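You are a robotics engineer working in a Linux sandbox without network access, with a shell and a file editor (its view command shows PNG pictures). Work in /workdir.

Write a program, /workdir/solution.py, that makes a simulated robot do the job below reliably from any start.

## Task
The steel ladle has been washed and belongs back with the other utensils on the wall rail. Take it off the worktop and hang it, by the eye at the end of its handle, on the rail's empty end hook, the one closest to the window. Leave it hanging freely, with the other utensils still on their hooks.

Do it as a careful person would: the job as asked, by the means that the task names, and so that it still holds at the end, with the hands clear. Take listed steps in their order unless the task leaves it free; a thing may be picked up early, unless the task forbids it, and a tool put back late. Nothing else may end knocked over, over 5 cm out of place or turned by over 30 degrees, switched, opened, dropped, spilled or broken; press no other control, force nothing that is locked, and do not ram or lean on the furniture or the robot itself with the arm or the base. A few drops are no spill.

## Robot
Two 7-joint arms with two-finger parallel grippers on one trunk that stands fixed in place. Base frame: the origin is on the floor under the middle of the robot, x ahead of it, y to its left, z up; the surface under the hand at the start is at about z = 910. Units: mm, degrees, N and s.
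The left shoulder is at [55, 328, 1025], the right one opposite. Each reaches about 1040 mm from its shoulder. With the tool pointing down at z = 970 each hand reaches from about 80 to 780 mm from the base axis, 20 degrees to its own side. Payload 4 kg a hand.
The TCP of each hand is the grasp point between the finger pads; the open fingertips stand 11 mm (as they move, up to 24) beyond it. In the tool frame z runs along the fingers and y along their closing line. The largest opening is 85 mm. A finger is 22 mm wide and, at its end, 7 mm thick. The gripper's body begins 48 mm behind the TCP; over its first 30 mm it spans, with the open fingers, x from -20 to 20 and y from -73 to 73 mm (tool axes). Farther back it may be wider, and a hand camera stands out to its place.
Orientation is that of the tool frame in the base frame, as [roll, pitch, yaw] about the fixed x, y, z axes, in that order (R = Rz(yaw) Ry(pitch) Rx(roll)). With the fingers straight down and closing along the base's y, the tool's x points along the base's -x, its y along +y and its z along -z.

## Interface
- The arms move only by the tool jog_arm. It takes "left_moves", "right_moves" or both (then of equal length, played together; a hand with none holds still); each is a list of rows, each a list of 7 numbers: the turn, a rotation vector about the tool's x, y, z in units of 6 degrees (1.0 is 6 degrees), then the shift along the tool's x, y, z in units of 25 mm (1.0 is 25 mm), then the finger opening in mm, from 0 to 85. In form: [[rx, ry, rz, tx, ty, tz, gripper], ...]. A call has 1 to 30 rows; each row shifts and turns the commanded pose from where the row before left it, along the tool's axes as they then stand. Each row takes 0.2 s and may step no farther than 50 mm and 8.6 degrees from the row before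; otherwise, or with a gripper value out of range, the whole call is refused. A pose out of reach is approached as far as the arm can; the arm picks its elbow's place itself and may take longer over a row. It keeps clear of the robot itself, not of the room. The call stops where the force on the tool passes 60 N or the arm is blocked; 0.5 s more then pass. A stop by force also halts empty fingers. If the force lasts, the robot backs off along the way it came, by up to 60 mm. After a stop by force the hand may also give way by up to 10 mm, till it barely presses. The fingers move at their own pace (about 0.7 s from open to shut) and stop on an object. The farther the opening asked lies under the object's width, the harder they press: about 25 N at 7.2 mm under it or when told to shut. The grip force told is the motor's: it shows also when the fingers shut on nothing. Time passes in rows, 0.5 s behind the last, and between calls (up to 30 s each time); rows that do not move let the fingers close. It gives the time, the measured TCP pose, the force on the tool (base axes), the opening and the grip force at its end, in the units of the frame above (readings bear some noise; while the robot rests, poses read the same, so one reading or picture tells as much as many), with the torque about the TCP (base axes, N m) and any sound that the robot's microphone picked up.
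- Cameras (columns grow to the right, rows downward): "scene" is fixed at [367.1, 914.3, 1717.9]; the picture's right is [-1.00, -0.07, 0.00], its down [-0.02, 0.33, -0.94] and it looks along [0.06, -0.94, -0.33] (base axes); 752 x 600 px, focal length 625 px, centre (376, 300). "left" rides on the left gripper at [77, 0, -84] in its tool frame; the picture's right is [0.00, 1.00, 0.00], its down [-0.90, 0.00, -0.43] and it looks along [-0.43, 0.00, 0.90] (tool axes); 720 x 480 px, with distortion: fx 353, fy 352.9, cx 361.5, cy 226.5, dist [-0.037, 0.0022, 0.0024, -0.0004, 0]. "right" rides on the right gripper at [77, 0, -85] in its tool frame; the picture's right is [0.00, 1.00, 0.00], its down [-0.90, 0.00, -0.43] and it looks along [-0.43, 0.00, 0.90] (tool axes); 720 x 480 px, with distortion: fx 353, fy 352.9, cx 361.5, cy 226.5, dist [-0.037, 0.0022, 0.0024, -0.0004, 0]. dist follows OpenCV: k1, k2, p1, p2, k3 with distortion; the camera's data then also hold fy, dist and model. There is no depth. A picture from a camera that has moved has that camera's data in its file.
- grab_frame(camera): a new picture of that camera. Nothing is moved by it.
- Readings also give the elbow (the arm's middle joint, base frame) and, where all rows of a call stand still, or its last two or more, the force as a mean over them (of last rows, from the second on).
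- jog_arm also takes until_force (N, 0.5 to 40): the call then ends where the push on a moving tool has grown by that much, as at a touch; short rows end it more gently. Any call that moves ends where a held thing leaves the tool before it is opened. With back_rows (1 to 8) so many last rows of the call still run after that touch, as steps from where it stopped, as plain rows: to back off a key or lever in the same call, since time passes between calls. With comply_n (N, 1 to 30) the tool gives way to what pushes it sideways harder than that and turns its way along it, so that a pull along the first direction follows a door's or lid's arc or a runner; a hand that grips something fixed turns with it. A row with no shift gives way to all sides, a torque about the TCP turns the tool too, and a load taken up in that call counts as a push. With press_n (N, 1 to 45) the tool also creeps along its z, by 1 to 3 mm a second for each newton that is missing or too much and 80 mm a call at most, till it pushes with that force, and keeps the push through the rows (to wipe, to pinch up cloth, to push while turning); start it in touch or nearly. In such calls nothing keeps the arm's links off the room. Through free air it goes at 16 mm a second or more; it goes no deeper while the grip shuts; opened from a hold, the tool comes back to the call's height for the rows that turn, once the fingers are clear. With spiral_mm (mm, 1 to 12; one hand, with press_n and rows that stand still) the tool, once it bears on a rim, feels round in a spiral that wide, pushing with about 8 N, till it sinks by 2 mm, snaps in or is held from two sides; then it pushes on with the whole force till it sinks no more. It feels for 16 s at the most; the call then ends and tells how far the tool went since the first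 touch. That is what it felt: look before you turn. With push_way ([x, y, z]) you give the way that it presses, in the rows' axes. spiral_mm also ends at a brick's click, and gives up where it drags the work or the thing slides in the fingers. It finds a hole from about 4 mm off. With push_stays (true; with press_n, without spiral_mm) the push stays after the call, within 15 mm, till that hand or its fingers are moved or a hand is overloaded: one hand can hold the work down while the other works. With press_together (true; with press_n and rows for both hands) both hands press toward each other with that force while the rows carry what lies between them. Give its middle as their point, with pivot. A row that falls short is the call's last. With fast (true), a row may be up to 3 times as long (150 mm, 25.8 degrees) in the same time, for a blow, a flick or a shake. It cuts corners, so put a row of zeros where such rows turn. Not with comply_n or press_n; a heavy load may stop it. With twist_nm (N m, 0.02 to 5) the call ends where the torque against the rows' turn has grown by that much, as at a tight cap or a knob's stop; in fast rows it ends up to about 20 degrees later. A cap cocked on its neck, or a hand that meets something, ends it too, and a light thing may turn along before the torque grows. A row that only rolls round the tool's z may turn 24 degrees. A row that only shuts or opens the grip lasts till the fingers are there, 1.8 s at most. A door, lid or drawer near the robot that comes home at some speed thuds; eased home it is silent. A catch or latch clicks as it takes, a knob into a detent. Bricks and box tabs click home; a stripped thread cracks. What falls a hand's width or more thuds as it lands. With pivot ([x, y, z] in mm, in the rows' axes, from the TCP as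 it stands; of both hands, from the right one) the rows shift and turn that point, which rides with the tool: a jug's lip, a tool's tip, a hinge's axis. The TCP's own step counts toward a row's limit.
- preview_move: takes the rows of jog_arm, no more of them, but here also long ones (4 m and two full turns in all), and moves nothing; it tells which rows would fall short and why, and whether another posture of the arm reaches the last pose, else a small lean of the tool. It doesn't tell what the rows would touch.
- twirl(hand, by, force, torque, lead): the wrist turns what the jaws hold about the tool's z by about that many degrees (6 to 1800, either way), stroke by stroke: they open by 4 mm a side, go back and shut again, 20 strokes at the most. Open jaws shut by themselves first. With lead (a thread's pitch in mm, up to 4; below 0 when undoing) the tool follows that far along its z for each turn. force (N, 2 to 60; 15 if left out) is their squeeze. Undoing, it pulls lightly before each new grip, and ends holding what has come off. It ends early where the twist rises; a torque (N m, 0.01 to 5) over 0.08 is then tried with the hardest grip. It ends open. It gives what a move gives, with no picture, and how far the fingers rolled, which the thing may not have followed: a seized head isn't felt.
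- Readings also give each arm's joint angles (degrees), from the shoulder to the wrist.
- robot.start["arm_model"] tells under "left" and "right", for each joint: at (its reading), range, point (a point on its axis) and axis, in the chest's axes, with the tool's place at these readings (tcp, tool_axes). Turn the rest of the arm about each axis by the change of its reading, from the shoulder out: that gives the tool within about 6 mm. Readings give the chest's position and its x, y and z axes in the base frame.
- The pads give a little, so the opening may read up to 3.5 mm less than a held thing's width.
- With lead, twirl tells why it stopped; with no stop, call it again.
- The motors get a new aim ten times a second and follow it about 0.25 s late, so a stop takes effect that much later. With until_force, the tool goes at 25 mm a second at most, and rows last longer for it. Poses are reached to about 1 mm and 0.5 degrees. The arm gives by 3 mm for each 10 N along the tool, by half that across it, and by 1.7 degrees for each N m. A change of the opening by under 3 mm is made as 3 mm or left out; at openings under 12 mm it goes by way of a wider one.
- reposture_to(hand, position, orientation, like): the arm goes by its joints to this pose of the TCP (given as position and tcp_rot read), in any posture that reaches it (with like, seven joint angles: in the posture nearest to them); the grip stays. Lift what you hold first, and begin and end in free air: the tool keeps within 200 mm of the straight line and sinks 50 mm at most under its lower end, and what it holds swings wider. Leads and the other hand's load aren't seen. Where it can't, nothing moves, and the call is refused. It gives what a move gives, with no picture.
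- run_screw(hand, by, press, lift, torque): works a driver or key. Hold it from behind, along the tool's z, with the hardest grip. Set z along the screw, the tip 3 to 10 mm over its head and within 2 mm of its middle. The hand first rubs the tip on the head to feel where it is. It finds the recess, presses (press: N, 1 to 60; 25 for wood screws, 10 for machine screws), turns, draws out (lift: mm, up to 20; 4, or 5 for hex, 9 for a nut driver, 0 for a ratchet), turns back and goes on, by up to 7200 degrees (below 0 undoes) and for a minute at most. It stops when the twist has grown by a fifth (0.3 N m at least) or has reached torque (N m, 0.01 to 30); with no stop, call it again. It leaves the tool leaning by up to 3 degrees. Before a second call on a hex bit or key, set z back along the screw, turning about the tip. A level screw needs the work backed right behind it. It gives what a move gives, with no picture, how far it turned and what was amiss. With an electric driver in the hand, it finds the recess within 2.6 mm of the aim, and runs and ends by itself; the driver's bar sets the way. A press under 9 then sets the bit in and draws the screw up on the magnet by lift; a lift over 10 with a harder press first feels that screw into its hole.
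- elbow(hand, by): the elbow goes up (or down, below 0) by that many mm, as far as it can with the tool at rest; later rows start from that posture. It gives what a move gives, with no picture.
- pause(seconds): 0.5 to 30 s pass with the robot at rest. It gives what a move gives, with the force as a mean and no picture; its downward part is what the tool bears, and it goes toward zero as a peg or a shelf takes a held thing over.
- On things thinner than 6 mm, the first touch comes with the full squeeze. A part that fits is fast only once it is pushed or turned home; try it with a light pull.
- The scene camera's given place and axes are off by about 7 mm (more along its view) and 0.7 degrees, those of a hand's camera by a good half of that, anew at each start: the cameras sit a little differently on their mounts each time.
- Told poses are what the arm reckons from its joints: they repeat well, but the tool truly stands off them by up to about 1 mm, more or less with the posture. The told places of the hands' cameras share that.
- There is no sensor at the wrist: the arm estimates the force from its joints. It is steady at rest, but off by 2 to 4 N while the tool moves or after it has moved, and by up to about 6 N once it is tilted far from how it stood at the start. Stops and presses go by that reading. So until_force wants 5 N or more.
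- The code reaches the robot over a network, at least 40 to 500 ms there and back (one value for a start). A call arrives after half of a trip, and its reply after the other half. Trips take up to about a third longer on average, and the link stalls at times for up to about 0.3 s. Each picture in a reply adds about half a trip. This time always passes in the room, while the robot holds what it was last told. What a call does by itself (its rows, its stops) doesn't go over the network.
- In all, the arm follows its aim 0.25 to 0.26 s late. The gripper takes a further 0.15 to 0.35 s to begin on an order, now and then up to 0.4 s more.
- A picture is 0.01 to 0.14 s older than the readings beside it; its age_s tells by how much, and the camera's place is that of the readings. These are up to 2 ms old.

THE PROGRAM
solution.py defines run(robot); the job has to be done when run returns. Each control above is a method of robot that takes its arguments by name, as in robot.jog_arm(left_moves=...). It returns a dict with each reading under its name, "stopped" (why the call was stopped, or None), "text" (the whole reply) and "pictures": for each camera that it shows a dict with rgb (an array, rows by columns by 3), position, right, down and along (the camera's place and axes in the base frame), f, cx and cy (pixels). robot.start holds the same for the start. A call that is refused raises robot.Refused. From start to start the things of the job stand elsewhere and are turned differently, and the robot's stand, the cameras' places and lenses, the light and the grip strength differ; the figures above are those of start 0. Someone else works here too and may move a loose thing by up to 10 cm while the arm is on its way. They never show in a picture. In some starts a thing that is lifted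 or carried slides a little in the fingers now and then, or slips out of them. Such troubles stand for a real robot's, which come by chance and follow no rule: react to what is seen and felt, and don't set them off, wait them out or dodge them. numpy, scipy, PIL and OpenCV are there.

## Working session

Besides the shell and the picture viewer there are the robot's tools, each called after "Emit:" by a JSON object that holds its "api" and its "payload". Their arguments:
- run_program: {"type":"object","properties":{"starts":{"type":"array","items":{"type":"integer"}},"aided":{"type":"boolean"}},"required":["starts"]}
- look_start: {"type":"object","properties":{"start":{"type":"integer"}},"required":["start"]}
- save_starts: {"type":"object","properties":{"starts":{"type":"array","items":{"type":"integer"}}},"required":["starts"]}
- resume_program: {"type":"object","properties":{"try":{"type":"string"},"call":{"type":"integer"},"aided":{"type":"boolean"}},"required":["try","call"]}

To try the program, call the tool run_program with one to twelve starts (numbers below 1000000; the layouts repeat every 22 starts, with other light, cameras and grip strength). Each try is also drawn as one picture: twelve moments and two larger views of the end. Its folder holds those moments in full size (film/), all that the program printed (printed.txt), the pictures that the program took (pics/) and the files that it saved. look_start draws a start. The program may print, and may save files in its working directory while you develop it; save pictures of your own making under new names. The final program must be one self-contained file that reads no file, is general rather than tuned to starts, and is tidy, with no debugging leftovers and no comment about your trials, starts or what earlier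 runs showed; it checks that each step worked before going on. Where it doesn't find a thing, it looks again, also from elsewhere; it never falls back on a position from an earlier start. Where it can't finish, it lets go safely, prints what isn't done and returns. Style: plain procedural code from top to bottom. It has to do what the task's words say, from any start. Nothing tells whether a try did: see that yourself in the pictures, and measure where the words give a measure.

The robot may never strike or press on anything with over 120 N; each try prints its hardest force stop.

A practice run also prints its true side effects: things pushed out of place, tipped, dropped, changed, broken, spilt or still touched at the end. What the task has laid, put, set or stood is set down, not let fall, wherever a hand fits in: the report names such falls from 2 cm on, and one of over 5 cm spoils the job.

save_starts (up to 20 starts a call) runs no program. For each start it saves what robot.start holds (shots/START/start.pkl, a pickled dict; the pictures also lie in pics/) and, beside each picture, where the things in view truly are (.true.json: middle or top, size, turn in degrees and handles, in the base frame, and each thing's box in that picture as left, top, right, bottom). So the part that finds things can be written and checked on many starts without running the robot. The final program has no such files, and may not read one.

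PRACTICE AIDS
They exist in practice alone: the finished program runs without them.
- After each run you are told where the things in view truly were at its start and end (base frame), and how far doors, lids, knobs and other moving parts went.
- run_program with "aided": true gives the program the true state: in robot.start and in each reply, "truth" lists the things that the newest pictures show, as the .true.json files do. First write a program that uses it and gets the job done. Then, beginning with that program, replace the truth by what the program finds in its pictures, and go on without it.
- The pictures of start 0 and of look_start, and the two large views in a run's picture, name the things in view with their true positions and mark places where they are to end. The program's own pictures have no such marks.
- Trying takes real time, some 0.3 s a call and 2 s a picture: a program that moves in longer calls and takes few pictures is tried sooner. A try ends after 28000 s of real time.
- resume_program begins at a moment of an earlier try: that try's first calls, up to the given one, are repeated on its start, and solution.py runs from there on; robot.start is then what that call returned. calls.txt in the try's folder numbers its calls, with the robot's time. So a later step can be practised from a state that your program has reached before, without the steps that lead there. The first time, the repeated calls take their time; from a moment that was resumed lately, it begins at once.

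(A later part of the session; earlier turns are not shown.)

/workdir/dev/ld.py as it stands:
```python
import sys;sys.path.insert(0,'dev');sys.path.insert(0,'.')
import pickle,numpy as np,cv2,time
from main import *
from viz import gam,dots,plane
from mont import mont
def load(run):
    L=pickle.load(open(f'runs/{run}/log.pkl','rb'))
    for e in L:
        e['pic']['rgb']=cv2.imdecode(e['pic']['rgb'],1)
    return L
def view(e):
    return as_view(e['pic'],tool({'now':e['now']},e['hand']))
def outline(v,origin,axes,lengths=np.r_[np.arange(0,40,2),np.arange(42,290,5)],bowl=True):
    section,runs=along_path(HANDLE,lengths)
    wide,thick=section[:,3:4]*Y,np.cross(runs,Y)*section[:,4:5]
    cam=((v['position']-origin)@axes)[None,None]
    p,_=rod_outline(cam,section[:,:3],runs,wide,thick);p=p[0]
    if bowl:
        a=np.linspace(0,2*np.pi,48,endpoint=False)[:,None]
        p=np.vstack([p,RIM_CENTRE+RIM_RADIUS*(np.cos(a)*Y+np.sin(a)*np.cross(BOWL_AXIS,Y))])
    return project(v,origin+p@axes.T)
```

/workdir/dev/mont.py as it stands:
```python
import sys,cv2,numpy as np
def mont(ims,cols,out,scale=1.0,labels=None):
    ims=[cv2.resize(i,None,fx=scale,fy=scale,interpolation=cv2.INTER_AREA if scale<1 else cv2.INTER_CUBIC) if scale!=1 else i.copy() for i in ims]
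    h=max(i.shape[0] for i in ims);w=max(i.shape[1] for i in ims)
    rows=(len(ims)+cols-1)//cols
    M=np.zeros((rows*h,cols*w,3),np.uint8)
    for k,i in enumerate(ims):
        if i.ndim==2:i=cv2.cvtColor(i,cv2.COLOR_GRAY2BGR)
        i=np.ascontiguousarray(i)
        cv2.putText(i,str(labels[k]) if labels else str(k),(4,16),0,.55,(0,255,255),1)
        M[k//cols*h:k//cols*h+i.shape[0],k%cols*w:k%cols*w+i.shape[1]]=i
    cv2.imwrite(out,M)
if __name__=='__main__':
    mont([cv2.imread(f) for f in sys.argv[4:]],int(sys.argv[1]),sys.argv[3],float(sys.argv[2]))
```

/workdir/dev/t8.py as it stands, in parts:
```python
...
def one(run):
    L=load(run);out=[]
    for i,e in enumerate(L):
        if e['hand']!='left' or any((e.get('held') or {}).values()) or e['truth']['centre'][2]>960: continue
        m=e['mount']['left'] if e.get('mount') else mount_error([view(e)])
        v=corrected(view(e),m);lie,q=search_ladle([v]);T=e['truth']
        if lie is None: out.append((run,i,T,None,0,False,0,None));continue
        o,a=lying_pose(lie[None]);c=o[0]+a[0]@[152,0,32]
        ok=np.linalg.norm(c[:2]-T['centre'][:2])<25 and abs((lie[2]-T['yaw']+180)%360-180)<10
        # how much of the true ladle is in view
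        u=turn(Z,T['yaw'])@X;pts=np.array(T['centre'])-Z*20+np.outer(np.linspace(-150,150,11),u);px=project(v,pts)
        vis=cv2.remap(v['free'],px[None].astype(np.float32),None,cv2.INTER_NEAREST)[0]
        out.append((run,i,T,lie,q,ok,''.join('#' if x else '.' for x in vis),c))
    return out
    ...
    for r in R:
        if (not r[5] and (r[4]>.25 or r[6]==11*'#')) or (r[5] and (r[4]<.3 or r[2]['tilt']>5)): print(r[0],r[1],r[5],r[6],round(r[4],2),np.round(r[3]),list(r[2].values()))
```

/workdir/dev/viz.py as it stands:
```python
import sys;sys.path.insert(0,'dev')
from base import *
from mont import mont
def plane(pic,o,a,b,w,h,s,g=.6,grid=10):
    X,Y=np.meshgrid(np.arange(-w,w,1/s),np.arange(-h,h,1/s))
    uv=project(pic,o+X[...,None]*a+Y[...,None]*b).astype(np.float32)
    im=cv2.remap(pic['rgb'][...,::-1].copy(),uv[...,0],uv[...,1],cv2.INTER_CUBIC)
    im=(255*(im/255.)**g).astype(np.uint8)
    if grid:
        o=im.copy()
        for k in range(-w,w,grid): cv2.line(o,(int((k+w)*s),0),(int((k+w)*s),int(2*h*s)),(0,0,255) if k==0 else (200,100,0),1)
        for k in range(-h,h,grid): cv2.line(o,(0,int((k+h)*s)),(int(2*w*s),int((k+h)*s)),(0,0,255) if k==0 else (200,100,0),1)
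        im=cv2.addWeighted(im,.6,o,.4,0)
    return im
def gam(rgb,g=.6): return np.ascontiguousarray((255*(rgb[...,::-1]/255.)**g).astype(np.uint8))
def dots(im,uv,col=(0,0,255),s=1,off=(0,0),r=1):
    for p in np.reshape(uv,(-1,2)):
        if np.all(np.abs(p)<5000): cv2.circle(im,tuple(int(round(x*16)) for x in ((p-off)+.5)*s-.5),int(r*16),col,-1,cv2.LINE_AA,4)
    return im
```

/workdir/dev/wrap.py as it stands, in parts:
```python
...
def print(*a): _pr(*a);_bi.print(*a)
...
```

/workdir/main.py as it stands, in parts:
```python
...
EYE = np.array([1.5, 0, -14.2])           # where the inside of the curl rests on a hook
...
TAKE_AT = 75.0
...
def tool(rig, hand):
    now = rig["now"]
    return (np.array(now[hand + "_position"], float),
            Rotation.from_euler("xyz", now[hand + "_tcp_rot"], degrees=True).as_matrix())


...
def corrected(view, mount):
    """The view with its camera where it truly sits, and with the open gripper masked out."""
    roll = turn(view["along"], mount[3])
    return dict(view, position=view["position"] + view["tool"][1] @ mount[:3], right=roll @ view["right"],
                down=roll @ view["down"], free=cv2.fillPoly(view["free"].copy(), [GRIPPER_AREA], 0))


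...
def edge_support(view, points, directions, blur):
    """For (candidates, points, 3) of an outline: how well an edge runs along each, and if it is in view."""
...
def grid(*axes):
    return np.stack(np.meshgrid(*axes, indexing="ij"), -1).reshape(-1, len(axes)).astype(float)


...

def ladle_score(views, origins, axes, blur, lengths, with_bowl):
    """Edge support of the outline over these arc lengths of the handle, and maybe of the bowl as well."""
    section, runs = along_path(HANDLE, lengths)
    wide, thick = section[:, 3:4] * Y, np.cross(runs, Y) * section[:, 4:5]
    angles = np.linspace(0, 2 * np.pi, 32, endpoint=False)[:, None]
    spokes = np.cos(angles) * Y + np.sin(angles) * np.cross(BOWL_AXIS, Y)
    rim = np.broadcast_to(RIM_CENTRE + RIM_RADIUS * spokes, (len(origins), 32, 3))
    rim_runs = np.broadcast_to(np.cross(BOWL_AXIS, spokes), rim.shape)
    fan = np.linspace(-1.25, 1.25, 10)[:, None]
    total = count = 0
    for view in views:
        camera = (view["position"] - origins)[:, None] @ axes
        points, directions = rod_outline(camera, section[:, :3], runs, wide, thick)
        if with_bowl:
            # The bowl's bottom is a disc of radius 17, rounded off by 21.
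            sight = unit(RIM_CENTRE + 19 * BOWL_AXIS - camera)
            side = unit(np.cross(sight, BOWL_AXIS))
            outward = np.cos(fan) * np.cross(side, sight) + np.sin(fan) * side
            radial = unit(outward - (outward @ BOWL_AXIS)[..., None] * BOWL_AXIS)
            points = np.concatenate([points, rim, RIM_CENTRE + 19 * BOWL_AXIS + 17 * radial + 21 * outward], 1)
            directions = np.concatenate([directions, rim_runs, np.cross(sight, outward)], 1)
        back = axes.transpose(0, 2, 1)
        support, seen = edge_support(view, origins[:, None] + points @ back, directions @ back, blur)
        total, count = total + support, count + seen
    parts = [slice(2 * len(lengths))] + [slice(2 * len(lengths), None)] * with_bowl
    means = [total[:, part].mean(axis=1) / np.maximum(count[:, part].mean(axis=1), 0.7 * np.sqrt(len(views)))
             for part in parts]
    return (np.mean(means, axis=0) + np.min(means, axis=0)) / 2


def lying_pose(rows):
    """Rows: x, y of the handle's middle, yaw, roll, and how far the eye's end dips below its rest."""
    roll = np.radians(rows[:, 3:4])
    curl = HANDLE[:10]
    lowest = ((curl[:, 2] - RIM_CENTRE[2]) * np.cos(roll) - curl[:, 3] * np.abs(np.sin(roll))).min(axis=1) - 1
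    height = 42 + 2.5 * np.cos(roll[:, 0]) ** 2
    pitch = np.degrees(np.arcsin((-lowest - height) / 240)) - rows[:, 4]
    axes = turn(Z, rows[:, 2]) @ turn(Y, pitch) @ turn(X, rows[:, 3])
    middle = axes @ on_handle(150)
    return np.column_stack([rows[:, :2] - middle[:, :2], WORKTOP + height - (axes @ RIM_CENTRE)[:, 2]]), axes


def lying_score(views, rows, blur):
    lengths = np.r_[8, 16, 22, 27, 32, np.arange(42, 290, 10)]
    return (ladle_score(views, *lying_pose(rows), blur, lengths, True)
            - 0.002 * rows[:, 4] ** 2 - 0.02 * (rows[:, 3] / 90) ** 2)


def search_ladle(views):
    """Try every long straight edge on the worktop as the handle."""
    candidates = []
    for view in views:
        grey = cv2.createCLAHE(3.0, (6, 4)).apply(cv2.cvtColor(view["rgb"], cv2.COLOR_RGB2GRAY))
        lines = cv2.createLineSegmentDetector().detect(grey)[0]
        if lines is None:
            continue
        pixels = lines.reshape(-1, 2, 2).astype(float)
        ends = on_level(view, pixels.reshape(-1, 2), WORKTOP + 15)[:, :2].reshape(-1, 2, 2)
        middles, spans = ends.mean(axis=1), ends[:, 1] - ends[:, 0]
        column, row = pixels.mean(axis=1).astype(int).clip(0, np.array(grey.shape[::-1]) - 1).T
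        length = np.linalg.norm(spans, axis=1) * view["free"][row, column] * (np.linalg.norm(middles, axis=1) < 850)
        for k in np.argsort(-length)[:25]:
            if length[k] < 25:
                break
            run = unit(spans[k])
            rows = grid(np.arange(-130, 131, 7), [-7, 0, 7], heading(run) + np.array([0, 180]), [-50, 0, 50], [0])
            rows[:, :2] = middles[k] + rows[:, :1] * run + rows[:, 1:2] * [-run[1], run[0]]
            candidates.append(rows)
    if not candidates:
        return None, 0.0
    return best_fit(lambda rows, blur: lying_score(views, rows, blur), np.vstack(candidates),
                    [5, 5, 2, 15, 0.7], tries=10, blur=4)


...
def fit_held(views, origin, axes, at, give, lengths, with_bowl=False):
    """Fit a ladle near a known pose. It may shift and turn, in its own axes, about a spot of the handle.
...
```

View /workdir/pics/a.png

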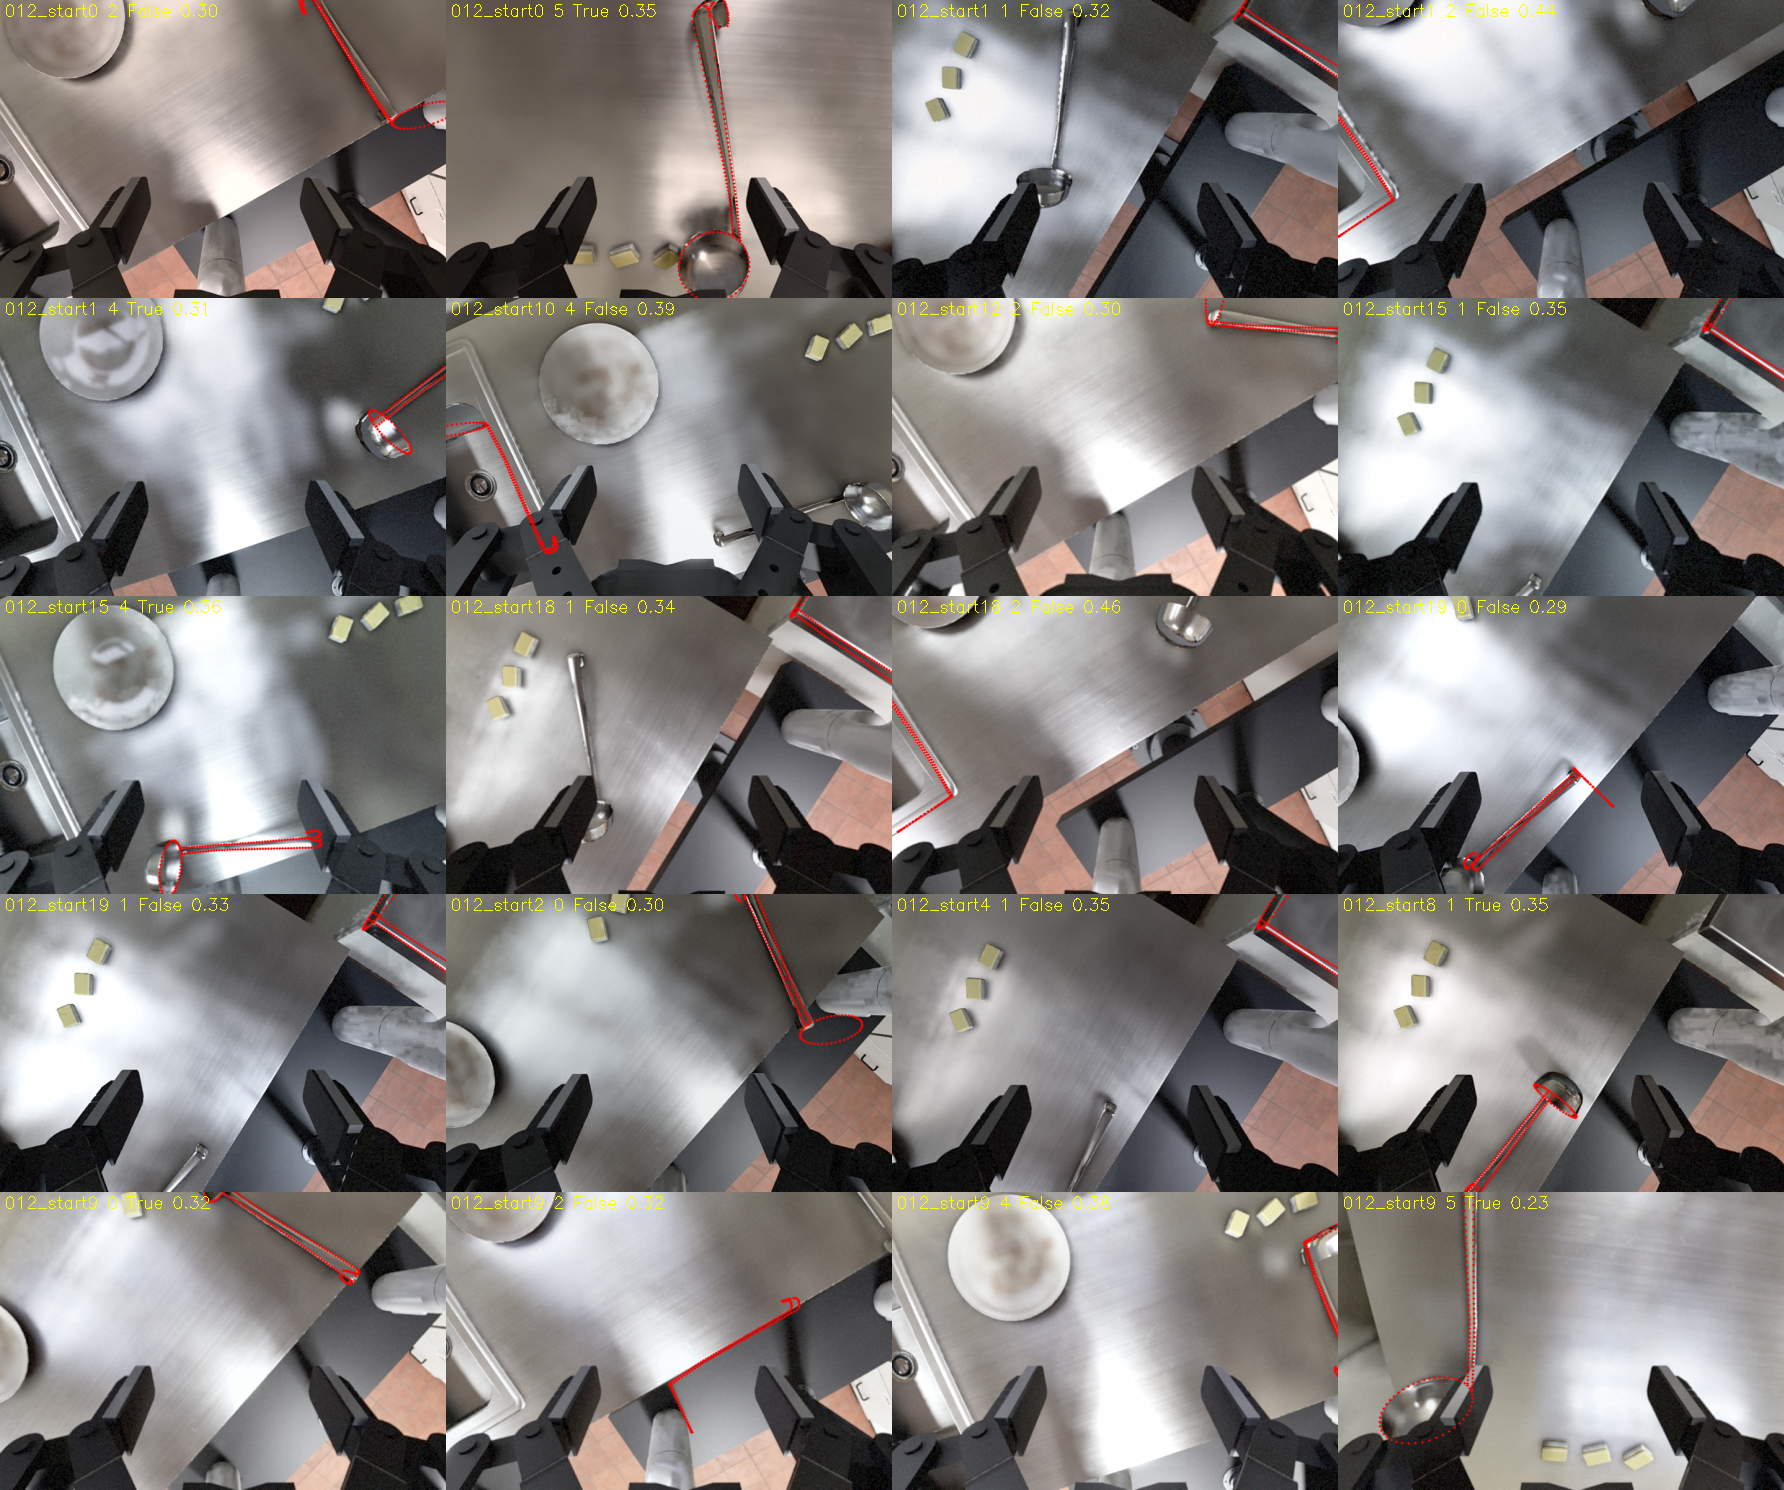

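```bash
cd /workdir && python3 - <<'E'
s=open('main.py').read()
old=s[s.index("    parts = [slice(2 * len(lengths))]"):s.index("def lying_pose(")]
new='''    # Handle, rim and bottom each have to show, or any corner of two straight edges would do.
    cuts = 2 * len(lengths) + np.array([0, 32]) if with_bowl else []
    means = [part.mean(axis=1) / np.maximum(seen.mean(axis=1), 0.7 * np.sqrt(len(views)))
             for part, seen in zip(np.split(total, cuts, axis=1), np.split(count, cuts, axis=1))]
    if PARTS is not None: PARTS[:] = means
    return (np.mean(means, axis=0) + np.min(means, axis=0)) / 2


'''
s=s.replace(old,new).replace("def ladle_score(","PARTS=[]\ndef ladle_score(")
s=s.replace("fan = np.linspace(-1.25, 1.25, 10)","fan = np.linspace(-1.25, 1.25, 16)")
open('main.py','w').write(s)
t=open('dev/t8.py').read()
t=t.replace("        o,a=lying_pose","        lying_score([v],lie[None],0);parts=np.round(np.ravel(main.PARTS),2)\n        o,a=lying_pose").replace("in vis),c))","in vis),parts))").replace("list(r[2].values()))","list(r[2].values()),r[7])").replace("r[4]>.25","r[4]>.2").replace("(r[4]<.3 or r[2]['tilt']>5)","r[4]<.33")
open('dev/t8.py','w').write(t)
E
time python3 dev/t8.py 012 009 010
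```

```text
true [0.16 0.19 0.21 0.22 0.23 0.25 0.27 0.27 0.28 0.28 0.28 0.29 0.29 0.29 0.29 0.29 0.3  0.31 0.32 0.32 0.32 0.33 0.33 0.34 0.35 0.35 0.36 0.36 0.37 0.37 0.37 0.38 0.38 0.38 0.38 0.38 0.39 0.39 0.4
 0.4  0.4  0.4  0.41 0.41 0.41 0.41 0.42 0.43 0.43 0.43 0.44 0.44 0.44 0.44 0.44 0.44 0.45 0.45 0.45 0.45 0.45 0.45 0.45 0.46 0.46 0.46 0.46 0.47 0.47 0.48 0.49 0.5  0.5  0.52 0.53 0.54 0.54 0.58]
false [0.12 0.14 0.14 0.16 0.16 0.17 0.17 0.17 0.18 0.18 0.18 0.18 0.19 0.19 0.19 0.19 0.2  0.2  0.2  0.2  0.2  0.2  0.22 0.22 0.23 0.23 0.24 0.24 0.24 0.24 0.25 0.25 0.26 0.26 0.27 0.29 0.3  0.4 ]
012_start0 2 False ########... 0.24 [180. 153.  93. -44.  -0.] [[329.0, -74.0, 954.0], 2.0, 0] [0.23 0.22 0.33]
012_start0 5 True ########### 0.19 [369. -14.  17.  60.  -0.] [[377.0, -40.0, 945.0], 12.0, 52] [0.69 0.2  0.07]
012_start1 1 True ########... 0.28 [ 451. -179.  107.  -11.    1.] [[446.0, -176.0, 954.0], 110.0, 0] [0.33 0.27 0.27]
012_start1 2 False ..........# 0.23 [507. 485. 180.  49.  -0.] [[446.0, -176.0, 954.0], 110.0, 0] [0.39 0.2  0.25]
012_start1 4 True .....###### 0.29 [ 450. -179.  111.    4.   -1.] [[446.0, -176.0, 954.0], 110.0, 0] [0.35 0.28 0.3 ]
012_start10 4 False ##......### 0.4 [507. 460.  -1. -48.   1.] [[254.0, 9.0, 954.0], -94.0, 0] [0.4  0.4  0.46]
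012_start12 2 False #######.... 0.2 [342. -86. 235. -47.  -0.] [[291.0, -172.0, 954.0], -124.0, 0] [0.39 0.18 0.17]
012_start15 1 False ........... 0.2 [  68. -450.    8.   75.    0.] [[285.0, 220.0, 954.0], 77.0, 0] [0.38 0.14 0.37]
012_start15 4 True ..######### 0.3 [285. 217.  76.  -6.  -0.] [[285.0, 220.0, 954.0], 77.0, 0] [0.53 0.27 0.25]
012_start15 5 True ..######### 0.29 [283. 220.  78.   4.   1.] [[285.0, 220.0, 954.0], 77.0, 0] [0.49 0.57 0.17]
012_start18 1 False ######..... 0.22 [ -23. -293.   11.   96.   -0.] [[463.0, -91.0, 954.0], 124.0, 0] [0.26 0.24 0.25]
012_start18 2 False ........### 0.29 [500. 478. 178.  31.  -1.] [[463.0, -91.0, 954.0], 124.0, 0] [0.39 0.28 0.28]
012_start18 5 False #########.. 0.23 [ 474. -105.  121.  -68.    0.] [[422.0, -10.0, 954.0], 123.0, 0] [0.4  0.17 0.37]
012_start19 4 True ....####### 0.33 [288. 174.  82.  -2.   1.] [[288.0, 175.0, 954.0], 83.0, 0] [0.39 0.33 0.31]
012_start2 0 False ########... 0.27 [ 259. -208.  151.  -57.    0.] [[291.0, -232.0, 954.0], -26.0, 0] [0.59 0.22 0.21]
012_start2 2 False #.......... 0.24 [181. 147.  89. -58.  -1.] [[291.0, -232.0, 954.0], -26.0, 0] [0.35 0.22 0.23]
012_start2 4 False ........... 0.24 [505. 507. 358. -52.   1.] [[291.0, -232.0, 954.0], -26.0, 0] [0.29 0.3  0.23]
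012_start20 2 False ########... 0.25 [181. 151.  92. -43.   1.] [[372.0, -35.0, 954.0], -78.0, 0] [0.27 0.25 0.27]
012_start20 5 False #########.. 0.26 [390. -12. 277. -68.   0.] [[403.0, -112.0, 954.0], -77.0, 0] [0.5  0.19 0.35]
012_start4 0 True ##########. 0.22 [277.  76.  91. -24.   0.] [[269.0, 83.0, 954.0], 96.0, 0] [0.33 0.22 0.19]
012_start4 1 False ####....... 0.24 [ -18. -293.   10.   99.   -0.] [[269.0, 83.0, 954.0], 96.0, 0] [0.31 0.26 0.26]
012_start4 3 False .##........ 0.22 [ 399. -518.   74.   67.    1.] [[269.0, 83.0, 954.0], 96.0, 0] [0.23 0.23 0.28]
012_start4 4 True #......###. 0.28 [270.  81.  90. -18.   1.] [[269.0, 83.0, 954.0], 96.0, 0] [0.23 0.25 0.53]
012_start4 5 True ..######### 0.27 [270.  82.  96.  -1.   0.] [[269.0, 83.0, 954.0], 96.0, 0] [0.63 0.71 0.08]
012_start8 1 True ....####### 0.32 [314.  31. 262.   6.  -1.] [[310.0, 28.0, 954.0], -98.0, 0] [0.5  0.26 0.41]
012_start9 0 False ########... 0.3 [ 287. -206.  195.    5.   -1.] [[372.0, -197.0, 954.0], 6.0, 0] [0.4  0.28 0.3 ]
012_start9 2 False ..##....... 0.2 [223. 131.  89. -46.   0.] [[372.0, -197.0, 954.0], 6.0, 0] [0.43 0.17 0.16]
012_start9 4 False .......#### 0.26 [ 411. -179.    7.  -39.    1.] [[372.0, -197.0, 954.0], 6.0, 0] [0.41 0.26 0.23]
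009_start13 6 False .........#. 0.25 [226. 197.  90. -36.   0.] [[422.0, -215.0, 954.0], -174.0, 0] [0.33 0.24 0.24]
009_start13 7 True .......#### 0.32 [ 422. -213. -175.   -7.    2.] [[422.0, -215.0, 954.0], -174.0, 0] [0.25 0.37 0.57]
009_start16 6 True ########... 0.21 [403.  18. -97.  -4.   1.] [[405.0, 9.0, 954.0], -95.0, 0] [0.46 0.2  0.15]
009_start16 8 True ........### 0.23 [400.  16. 268.  -2.  -3.] [[405.0, 9.0, 954.0], -95.0, 0] [0.1  0.22 0.84]
009_start16 12 True ...#######. 0.16 [406.  10. -95.   2.  -1.] [[405.0, 9.0, 954.0], -95.0, 0] [0.48 0.5  0.  ]
009_start6 6 True ..########. 0.31 [287.  15. 341.   6.   1.] [[286.0, 12.0, 949.0], -19.0, 3] [0.61 0.44 0.2 ]
009_start6 8 False ...######.. 0.2 [362. -20. 161.  53.  -1.] [[286.0, 12.0, 949.0], -19.0, 3] [0.31 0.18 0.24]
009_start7 6 False ........... 0.2 [177. 143.  84. -64.  -0.] [[317.0, -284.0, 954.0], 56.0, 0] [0.26 0.22 0.2 ]
009_start7 7 True .....###### 0.29 [ 312. -281.   56.   19.    0.] [[317.0, -284.0, 954.0], 56.0, 0] [0.56 0.23 0.27]
010_start5 6 True ##########. 0.29 [298.  25.  76.   1.   0.] [[301.0, 27.0, 954.0], 76.0, 0] [0.6  0.43 0.17]
010_start5 7 True ..######### 0.29 [298.  27.  77.   3.   0.] [[301.0, 27.0, 954.0], 76.0, 0] [0.57 0.58 0.14]
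010_start5 26 True ..######### 0.32 [404. -39. -86.  53.   1.] [[376.0, -44.0, 945.0], -90.0, 52] [0.52 0.53 0.24]
010_start5 27 True ##########. 0.27 [462. -23. -99. -55.   0.] [[493.0, -27.0, 946.0], -95.0, 56] [0.36 0.27 0.26]
010_start5 30 True ...######## 0.28 [464. -23. 259. -57.  -1.] [[493.0, -27.0, 946.0], -95.0, 56] [0.52 0.25 0.24]
010_start5 31 True ..######### 0.25 [466. -19. 259. -58.   2.] [[493.0, -27.0, 946.0], -95.0, 56] [0.54 0.35 0.17]
real	0m48.716s
user	1m25.848s
sys	0m6.801s
```

```bash
cd /workdir && python3 - <<'E'
s=open('main.py').read()
s=s.replace('''    # Handle, rim and bottom each have to show, or any corner of two straight edges would do.
    cuts = 2 * len(lengths) + np.array([0, 32]) if with_bowl else []
''','''    # Handle and bowl both have to show, or any straight edge would do.
    cuts = [2 * len(lengths)] if with_bowl else []
''')
old=s[s.index("def lying_score("):s.index("def search_ladle(")]
new='''def lying_score(views, rows, blur):
    """As ladle_score, less for an edge that runs on past the eye, and nothing outside the arms' range."""
    origins, axes = lying_pose(rows)
    score = ladle_score(views, origins, axes, blur, np.r_[8, 16, 22, 27, 32, np.arange(42, 290, 10)], True)
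    beyond = origins[:, None] + grid(np.arange(-60, -10, 10), [-9, 9], [0]) @ axes.transpose(0, 2, 1)
    onward = np.mean([edge_support(view, beyond, axes[:, None, :, 0], blur)[0].mean(axis=1) for view in views], 0)
    inside = (rows[:, 0] > 160) & (rows[:, 0] < 680) & (np.abs(rows[:, 1] + 20) < 400)
    return inside * (score - 0.4 * np.maximum(onward, 0)) - 0.002 * rows[:, 4] ** 2 - 0.02 * (rows[:, 3] / 90) ** 2


'''
s=s.replace(old,new)
s=s.replace("[-50, 0, 50], [0])","np.arange(-60, 61, 30), [0])")
open('main.py','w').write(s)
E
time python3 dev/t8.py 012 009 010
```

```text
true [0.12 0.16 0.17 0.2  0.27 0.3  0.3  0.3  0.31 0.31 0.32 0.32 0.32 0.33 0.34 0.35 0.35 0.36 0.36 0.36 0.37 0.38 0.38 0.38 0.39 0.39 0.39 0.4  0.41 0.42 0.42 0.42 0.42 0.42 0.42 0.43 0.43 0.44 0.45
 0.45 0.45 0.45 0.46 0.46 0.46 0.46 0.46 0.46 0.47 0.47 0.47 0.48 0.48 0.48 0.48 0.49 0.49 0.49 0.49 0.51 0.51 0.51 0.51 0.52 0.52 0.52 0.52 0.53 0.53 0.53 0.53 0.54 0.54 0.54 0.54 0.54 0.55 0.55
 0.56 0.57 0.57 0.58 0.58 0.6  0.61]
false [0.18 0.18 0.18 0.18 0.19 0.2  0.2  0.2  0.21 0.21 0.21 0.21 0.22 0.22 0.22 0.22 0.23 0.23 0.24 0.25 0.26 0.26 0.27 0.27 0.28 0.28 0.28 0.29 0.31 0.34 0.35]
012_start0 2 False ########... 0.28 [280. -66. 181. -58.   0.] [[329.0, -74.0, 954.0], 2.0, 0] [0.66 0.16]
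012_start0 5 True ########### 0.32 [371. -13.  17.  57.   0.] [[377.0, -40.0, 945.0], 12.0, 52] [0.68 0.22]
012_start1 1 True ########... 0.31 [ 448. -179.  110.   -1.    1.] [[446.0, -176.0, 954.0], 110.0, 0] [0.45 0.26]
012_start1 2 False ..........# 0.22 [229. 342. -92. -10.  -0.] [[446.0, -176.0, 954.0], 110.0, 0] [0.28 0.2 ]
012_start1 4 True .....###### 0.32 [ 453. -178.  110.   -6.   -1.] [[446.0, -176.0, 954.0], 110.0, 0] [0.39 0.3 ]
012_start10 4 False ##......### 0.2 [621. 151. 183.  72.   1.] [[254.0, 9.0, 954.0], -94.0, 0] [0.21 0.23]
012_start12 2 False #######.... 0.28 [ 315. -129.   57.   45.    0.] [[291.0, -172.0, 954.0], -124.0, 0] [0.68 0.15]
012_start15 0 False #######.... 0.21 [273. 175. 252.  -2.  -1.] [[285.0, 220.0, 954.0], 77.0, 0] [0.47 0.12]
012_start15 1 False ........... 0.22 [ 220. -286.  -90.   13.   -1.] [[285.0, 220.0, 954.0], 77.0, 0] [0.31 0.19]
012_start15 2 False ########... 0.24 [277. 180. 256. -33.   0.] [[285.0, 220.0, 954.0], 77.0, 0] [0.53 0.15]
012_start15 3 False ........... 0.2 [ 528. -385.  179.  -53.   -2.] [[285.0, 220.0, 954.0], 77.0, 0] [0.21 0.22]
012_start18 1 False ######..... 0.34 [ 162. -391.   -4.   -5.   -2.] [[463.0, -91.0, 954.0], 124.0, 0] [0.33 0.41]
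012_start18 2 False ........### 0.28 [222. 343. -93. -12.  -0.] [[463.0, -91.0, 954.0], 124.0, 0] [0.32 0.27]
012_start18 5 False #########.. 0.27 [ 473. -105.  120.  -70.    0.] [[422.0, -10.0, 954.0], 123.0, 0] [0.42 0.23]
012_start19 0 False ########... 0.26 [286. 128. -99.  35.  -1.] [[288.0, 175.0, 954.0], 83.0, 0] [0.49 0.18]
012_start19 1 False #.......... 0.22 [ 197. -391.   -1.  -21.    2.] [[288.0, 175.0, 954.0], 83.0, 0] [0.28 0.21]
012_start2 0 False ########... 0.31 [ 258. -205.  155.  -41.   -1.] [[291.0, -232.0, 954.0], -26.0, 0] [0.61 0.22]
012_start2 2 False #.......... 0.27 [ 266. -210.  161.    4.    0.] [[291.0, -232.0, 954.0], -26.0, 0] [0.41 0.22]
012_start2 4 False ........... 0.21 [613. 200. 179.  75.   0.] [[291.0, -232.0, 954.0], -26.0, 0] [0.2  0.27]
012_start20 2 False ########... 0.25 [371.  13.  99. -79.  -2.] [[372.0, -35.0, 954.0], -78.0, 0] [0.71 0.12]
012_start4 1 False ####....... 0.21 [ 208. -387.   -3.   69.   -0.] [[269.0, 83.0, 954.0], 96.0, 0] [0.23 0.21]
012_start4 4 True #......###. 0.27 [276.  82.  94. -13.   0.] [[269.0, 83.0, 954.0], 96.0, 0] [0.26 0.3 ]
012_start9 0 False ########... 0.29 [ 287. -207.  192.   -2.   -0.] [[372.0, -197.0, 954.0], 6.0, 0] [0.43 0.26]
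012_start9 2 False ..##....... 0.23 [227. -69.  87. -64.  -0.] [[372.0, -197.0, 954.0], 6.0, 0] [0.42 0.18]
012_start9 4 False .......#### 0.35 [ 406. -178.    7.   42.    1.] [[372.0, -197.0, 954.0], 6.0, 0] [0.55 0.29]
012_start9 5 True ...#####... 0.2 [ 363. -286.  357.   45.    0.] [[368.0, -307.0, 949.0], -8.0, 33] [0.54 0.09]
009_start13 6 False .........#. 0.26 [226. 345. -92.  -9.  -1.] [[422.0, -215.0, 954.0], -174.0, 0] [0.32 0.24]
009_start13 7 True .......#### 0.31 [ 420. -212. -173.    2.    1.] [[422.0, -215.0, 954.0], -174.0, 0] [0.29 0.38]
009_start13 12 True ...#######. 0.3 [ 424. -218.  188.    8.    1.] [[422.0, -215.0, 954.0], -174.0, 0] [0.37 0.29]
009_start13 13 True ...#####... 0.12 [ 426. -213.  187.   -3.    0.] [[422.0, -214.0, 954.0], -173.0, 0] [0.5 0. ]
009_start16 6 True ########... 0.32 [402.  12. -97.  -4.   0.] [[405.0, 9.0, 954.0], -95.0, 0] [0.53 0.25]
009_start16 13 True ....####... 0.17 [405.  10. 265.   6.   0.] [[404.0, 9.0, 954.0], -95.0, 1] [0.45 0.07]
009_start6 8 True ...######.. 0.3 [287.   8. 341.  -6.   2.] [[286.0, 12.0, 949.0], -19.0, 3] [0.65 0.2 ]
009_start6 13 True ....#####.. 0.16 [290.  13. -19.   0.   0.] [[285.0, 11.0, 949.0], -19.0, 3] [0.43 0.07]
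009_start7 6 False ........... 0.23 [175. 150.  90. -38.  -0.] [[317.0, -284.0, 954.0], 56.0, 0] [0.27 0.22]
010_start5 27 True ##########. 0.3 [461. -23. 261. -56.  -0.] [[493.0, -27.0, 946.0], -95.0, 56] [0.37 0.3 ]
010_start5 28 False ......##### 0.21 [ 169. -383.   95.  -10.    1.] [[493.0, -27.0, 946.0], -95.0, 56] [0.22 0.21]
010_start5 29 False #.......... 0.22 [177. -40. -88.  52.  -1.] [[493.0, -27.0, 946.0], -95.0, 56] [0.34 0.19]
real	0m57.734s
user	1m40.864s
sys	0m8.951s
```

```bash
cd /workdir && cat > dev/t10.py <<'E'
from ld import *
import glob
np.set_printoptions(suppress=True,linewidth=200,precision=1)
def true_eye(T):
    # body axis from yaw/tilt; valid for an upright ladle with the bowl toward +Y
    t=np.radians(T['tilt']-90);y=np.radians(T['yaw'])
    return T['centre'][0]-150*np.sin(t)*np.cos(y)
for run in [r[5:] for p in sys.argv[1:] for r in sorted(glob.glob(f'runs/{p}_start*'))]:
    L=load(run);ref=None
    for i,e in enumerate(L):
        if e['hand']!='right' or not e['held'].get('right') or e['now']['right_gripper_width']>10: continue
        p,R=tool({'now':e['now']},'right');v=corrected(view(e),e['mount']['right'])
        if p[0]>690 and ref is None: ref=e['held']['right']
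        o,a=ref or e['held']['right'];out=[]
        for give in([8,2,.7,.5,.7,6],[8,1,.7,1,.7,3]):
            oo,aa,q=fit_held([v],p+R@o,R@a,TAKE_AT,np.array(give),np.arange(1,80,2.))
            out+=[(R@a).T@(oo+aa@EYE-(p+R@o+R@a@EYE)),round(q,2)]
        tr=''
        if p[0]>690: tr=f"true dy {-(true_eye(e['truth'])-(p+R@o+R@a@EYE)[0]):.1f}"
        print(run,i,np.round(p[0]),*out,tr)
E
python3 dev/t10.py 010 011
```

```text
010_start16 10 565.0 [ 0.8  0.7 -0.8] 0.71 [ 0.8  0.7 -0.8] 0.71 
010_start16 12 566.0 [0.7 2.  0.5] 0.7 [0.5 2.5 0.6] 0.7 
010_start16 13 753.0 [5.4 4.5 0.4] 0.58 [5.4 4.4 0.4] 0.57 true dy 5.7
010_start16 14 798.0 [ 5.2 -0.1 -0.3] 0.54 [ 5.3  0.2 -0.4] 0.54 true dy 4.0
010_start16 15 844.0 [ 6.5  3.2 -0.5] 0.54 [ 6.4  3.  -0.5] 0.54 true dy 6.6
010_start16 16 845.0 [7.9 6.8 0.4] 0.52 [6.3 3.4 0.2] 0.48 true dy 6.9
010_start16 17 754.0 [7.7 6.9 0.7] 0.56 [6.8 2.7 0. ] 0.55 true dy 6.1
010_start16 18 799.0 [ 6.5  2.9 -0. ] 0.54 [ 6.5  2.7 -0. ] 0.54 true dy 7.1
010_start16 19 843.0 [7.8 6.2 0.2] 0.56 [ 6.3  3.  -0.3] 0.54 true dy 6.0
010_start16 20 843.0 [6.  6.3 0.5] 0.52 [ 5.3  0.4 -0.5] 0.5 true dy 6.5
010_start16 21 753.0 [8.2 5.7 0.4] 0.55 [7.7 4.2 0.5] 0.55 true dy 6.9
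010_start16 22 800.0 [ 6.5  2.6 -0.1] 0.55 [ 6.5  2.5 -0.1] 0.55 true dy 6.7
010_start16 23 843.0 [ 5.7  3.4 -0.9] 0.5 [ 5.7  3.2 -0.9] 0.51 true dy 6.5
010_start16 24 843.0 [7.7 7.1 0.6] 0.54 [ 6.3  2.2 -0.2] 0.52 true dy 6.5
010_start5 10 562.0 [ 0.2 -0.2 -0.2] 0.74 [ 0.2 -0.1 -0.2] 0.74 
010_start5 12 562.0 [ 1.1  2.9 -0.2] 0.71 [ 0.   0.1 -0.2] 0.71 
010_start5 13 702.0 [-2.6 -9.9  0.3] 0.49 [-0.1 -2.2  0.8] 0.45 true dy -1.6
010_start5 14 745.0 [-2.1 -6.7 -0. ] 0.45 [-0.1  0.4  0.4] 0.45 true dy -1.7
010_start5 15 792.0 [-1.5 -2.   0.1] 0.49 [-0.7  0.6  0.2] 0.49 true dy -1.6
010_start5 16 790.0 [-0.4 -0.   0. ] 0.53 [-0.4 -0.2 -0. ] 0.53 true dy -1.6
010_start5 17 701.0 [-0.9 -2.4  0. ] 0.46 [-0.8 -2.3  0.1] 0.46 true dy -2.4
010_start5 18 744.0 [-2.2 -5.3 -0.4] 0.46 [-2.  -4.8 -0.3] 0.45 true dy -3.1
010_start5 19 790.0 [-0.5 -0.6  0.1] 0.53 [-0.5 -0.4  0.1] 0.52 true dy -3.3
010_start5 20 790.0 [-0.4 -0.4 -0.3] 0.53 [-0.6 -0.6 -0.3] 0.52 true dy -2.9
010_start5 21 701.0 [-1.7 -3.6 -0.4] 0.49 [-1.8 -3.9 -0.4] 0.48 true dy -2.5
010_start5 22 745.0 [-2.8 -9.  -0.4] 0.47 [-0.8 -2.1  0.1] 0.46 true dy -3.7
010_start5 23 790.0 [-0.1 -0.8 -0.1] 0.53 [-0.1  0.2  0.1] 0.52 true dy -4.5
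010_start5 24 789.0 [-0.8 -1.5 -0.2] 0.54 [-0.4 -1.  -0.2] 0.53 true dy -4.3
011_start16 10 565.0 [ 0.8 -0.1 -0.3] 0.73 [ 0.7 -0.2 -0.3] 0.73 
011_start16 12 565.0 [ 0.4  2.1 -0.2] 0.72 [-0.1  0.3 -0.3] 0.71 
011_start16 13 747.0 [9.  5.5 1.1] 0.56 [8.9 5.  1. ] 0.56 true dy 12.3
011_start16 14 843.0 [9.4 8.7 0.1] 0.49 [ 8.5  3.9 -0.4] 0.47 true dy 11.9
011_start16 15 842.0 [8.6 8.2 0. ] 0.53 [ 8.6  8.  -0. ] 0.5 true dy 11.9
011_start16 16 747.0 [9.7 8.3 0.5] 0.54 [ 8.8  2.  -1.4] 0.53 true dy 12.4
011_start16 17 848.0 [ 9.5  8.2 -0.1] 0.47 [ 9.3  7.3 -0.2] 0.44 true dy 12.2
011_start16 18 845.0 [9.3 8.9 0.4] 0.48 [ 8.3  3.5 -0. ] 0.45 true dy 11.8
011_start7 12 574.0 [ 0.1  1.3 -0.9] 0.75 [ 0.1  1.3 -0.9] 0.76 
011_start7 14 574.0 [-0.2 -0.2 -0. ] 0.78 [-0.2 -0.2 -0. ] 0.78 
011_start7 15 696.0 [ -3.  -12.5  -1.1] 0.45 [-1.2 -5.  -0.6] 0.4 true dy 1.9
011_start7 16 790.0 [1.1 5.1 0.8] 0.49 [1.  5.  0.8] 0.48 true dy 1.8
011_start7 17 788.0 [-0.8 -0.9  0.5] 0.59 [-0.7 -0.9  0.5] 0.59 true dy 2.1
```

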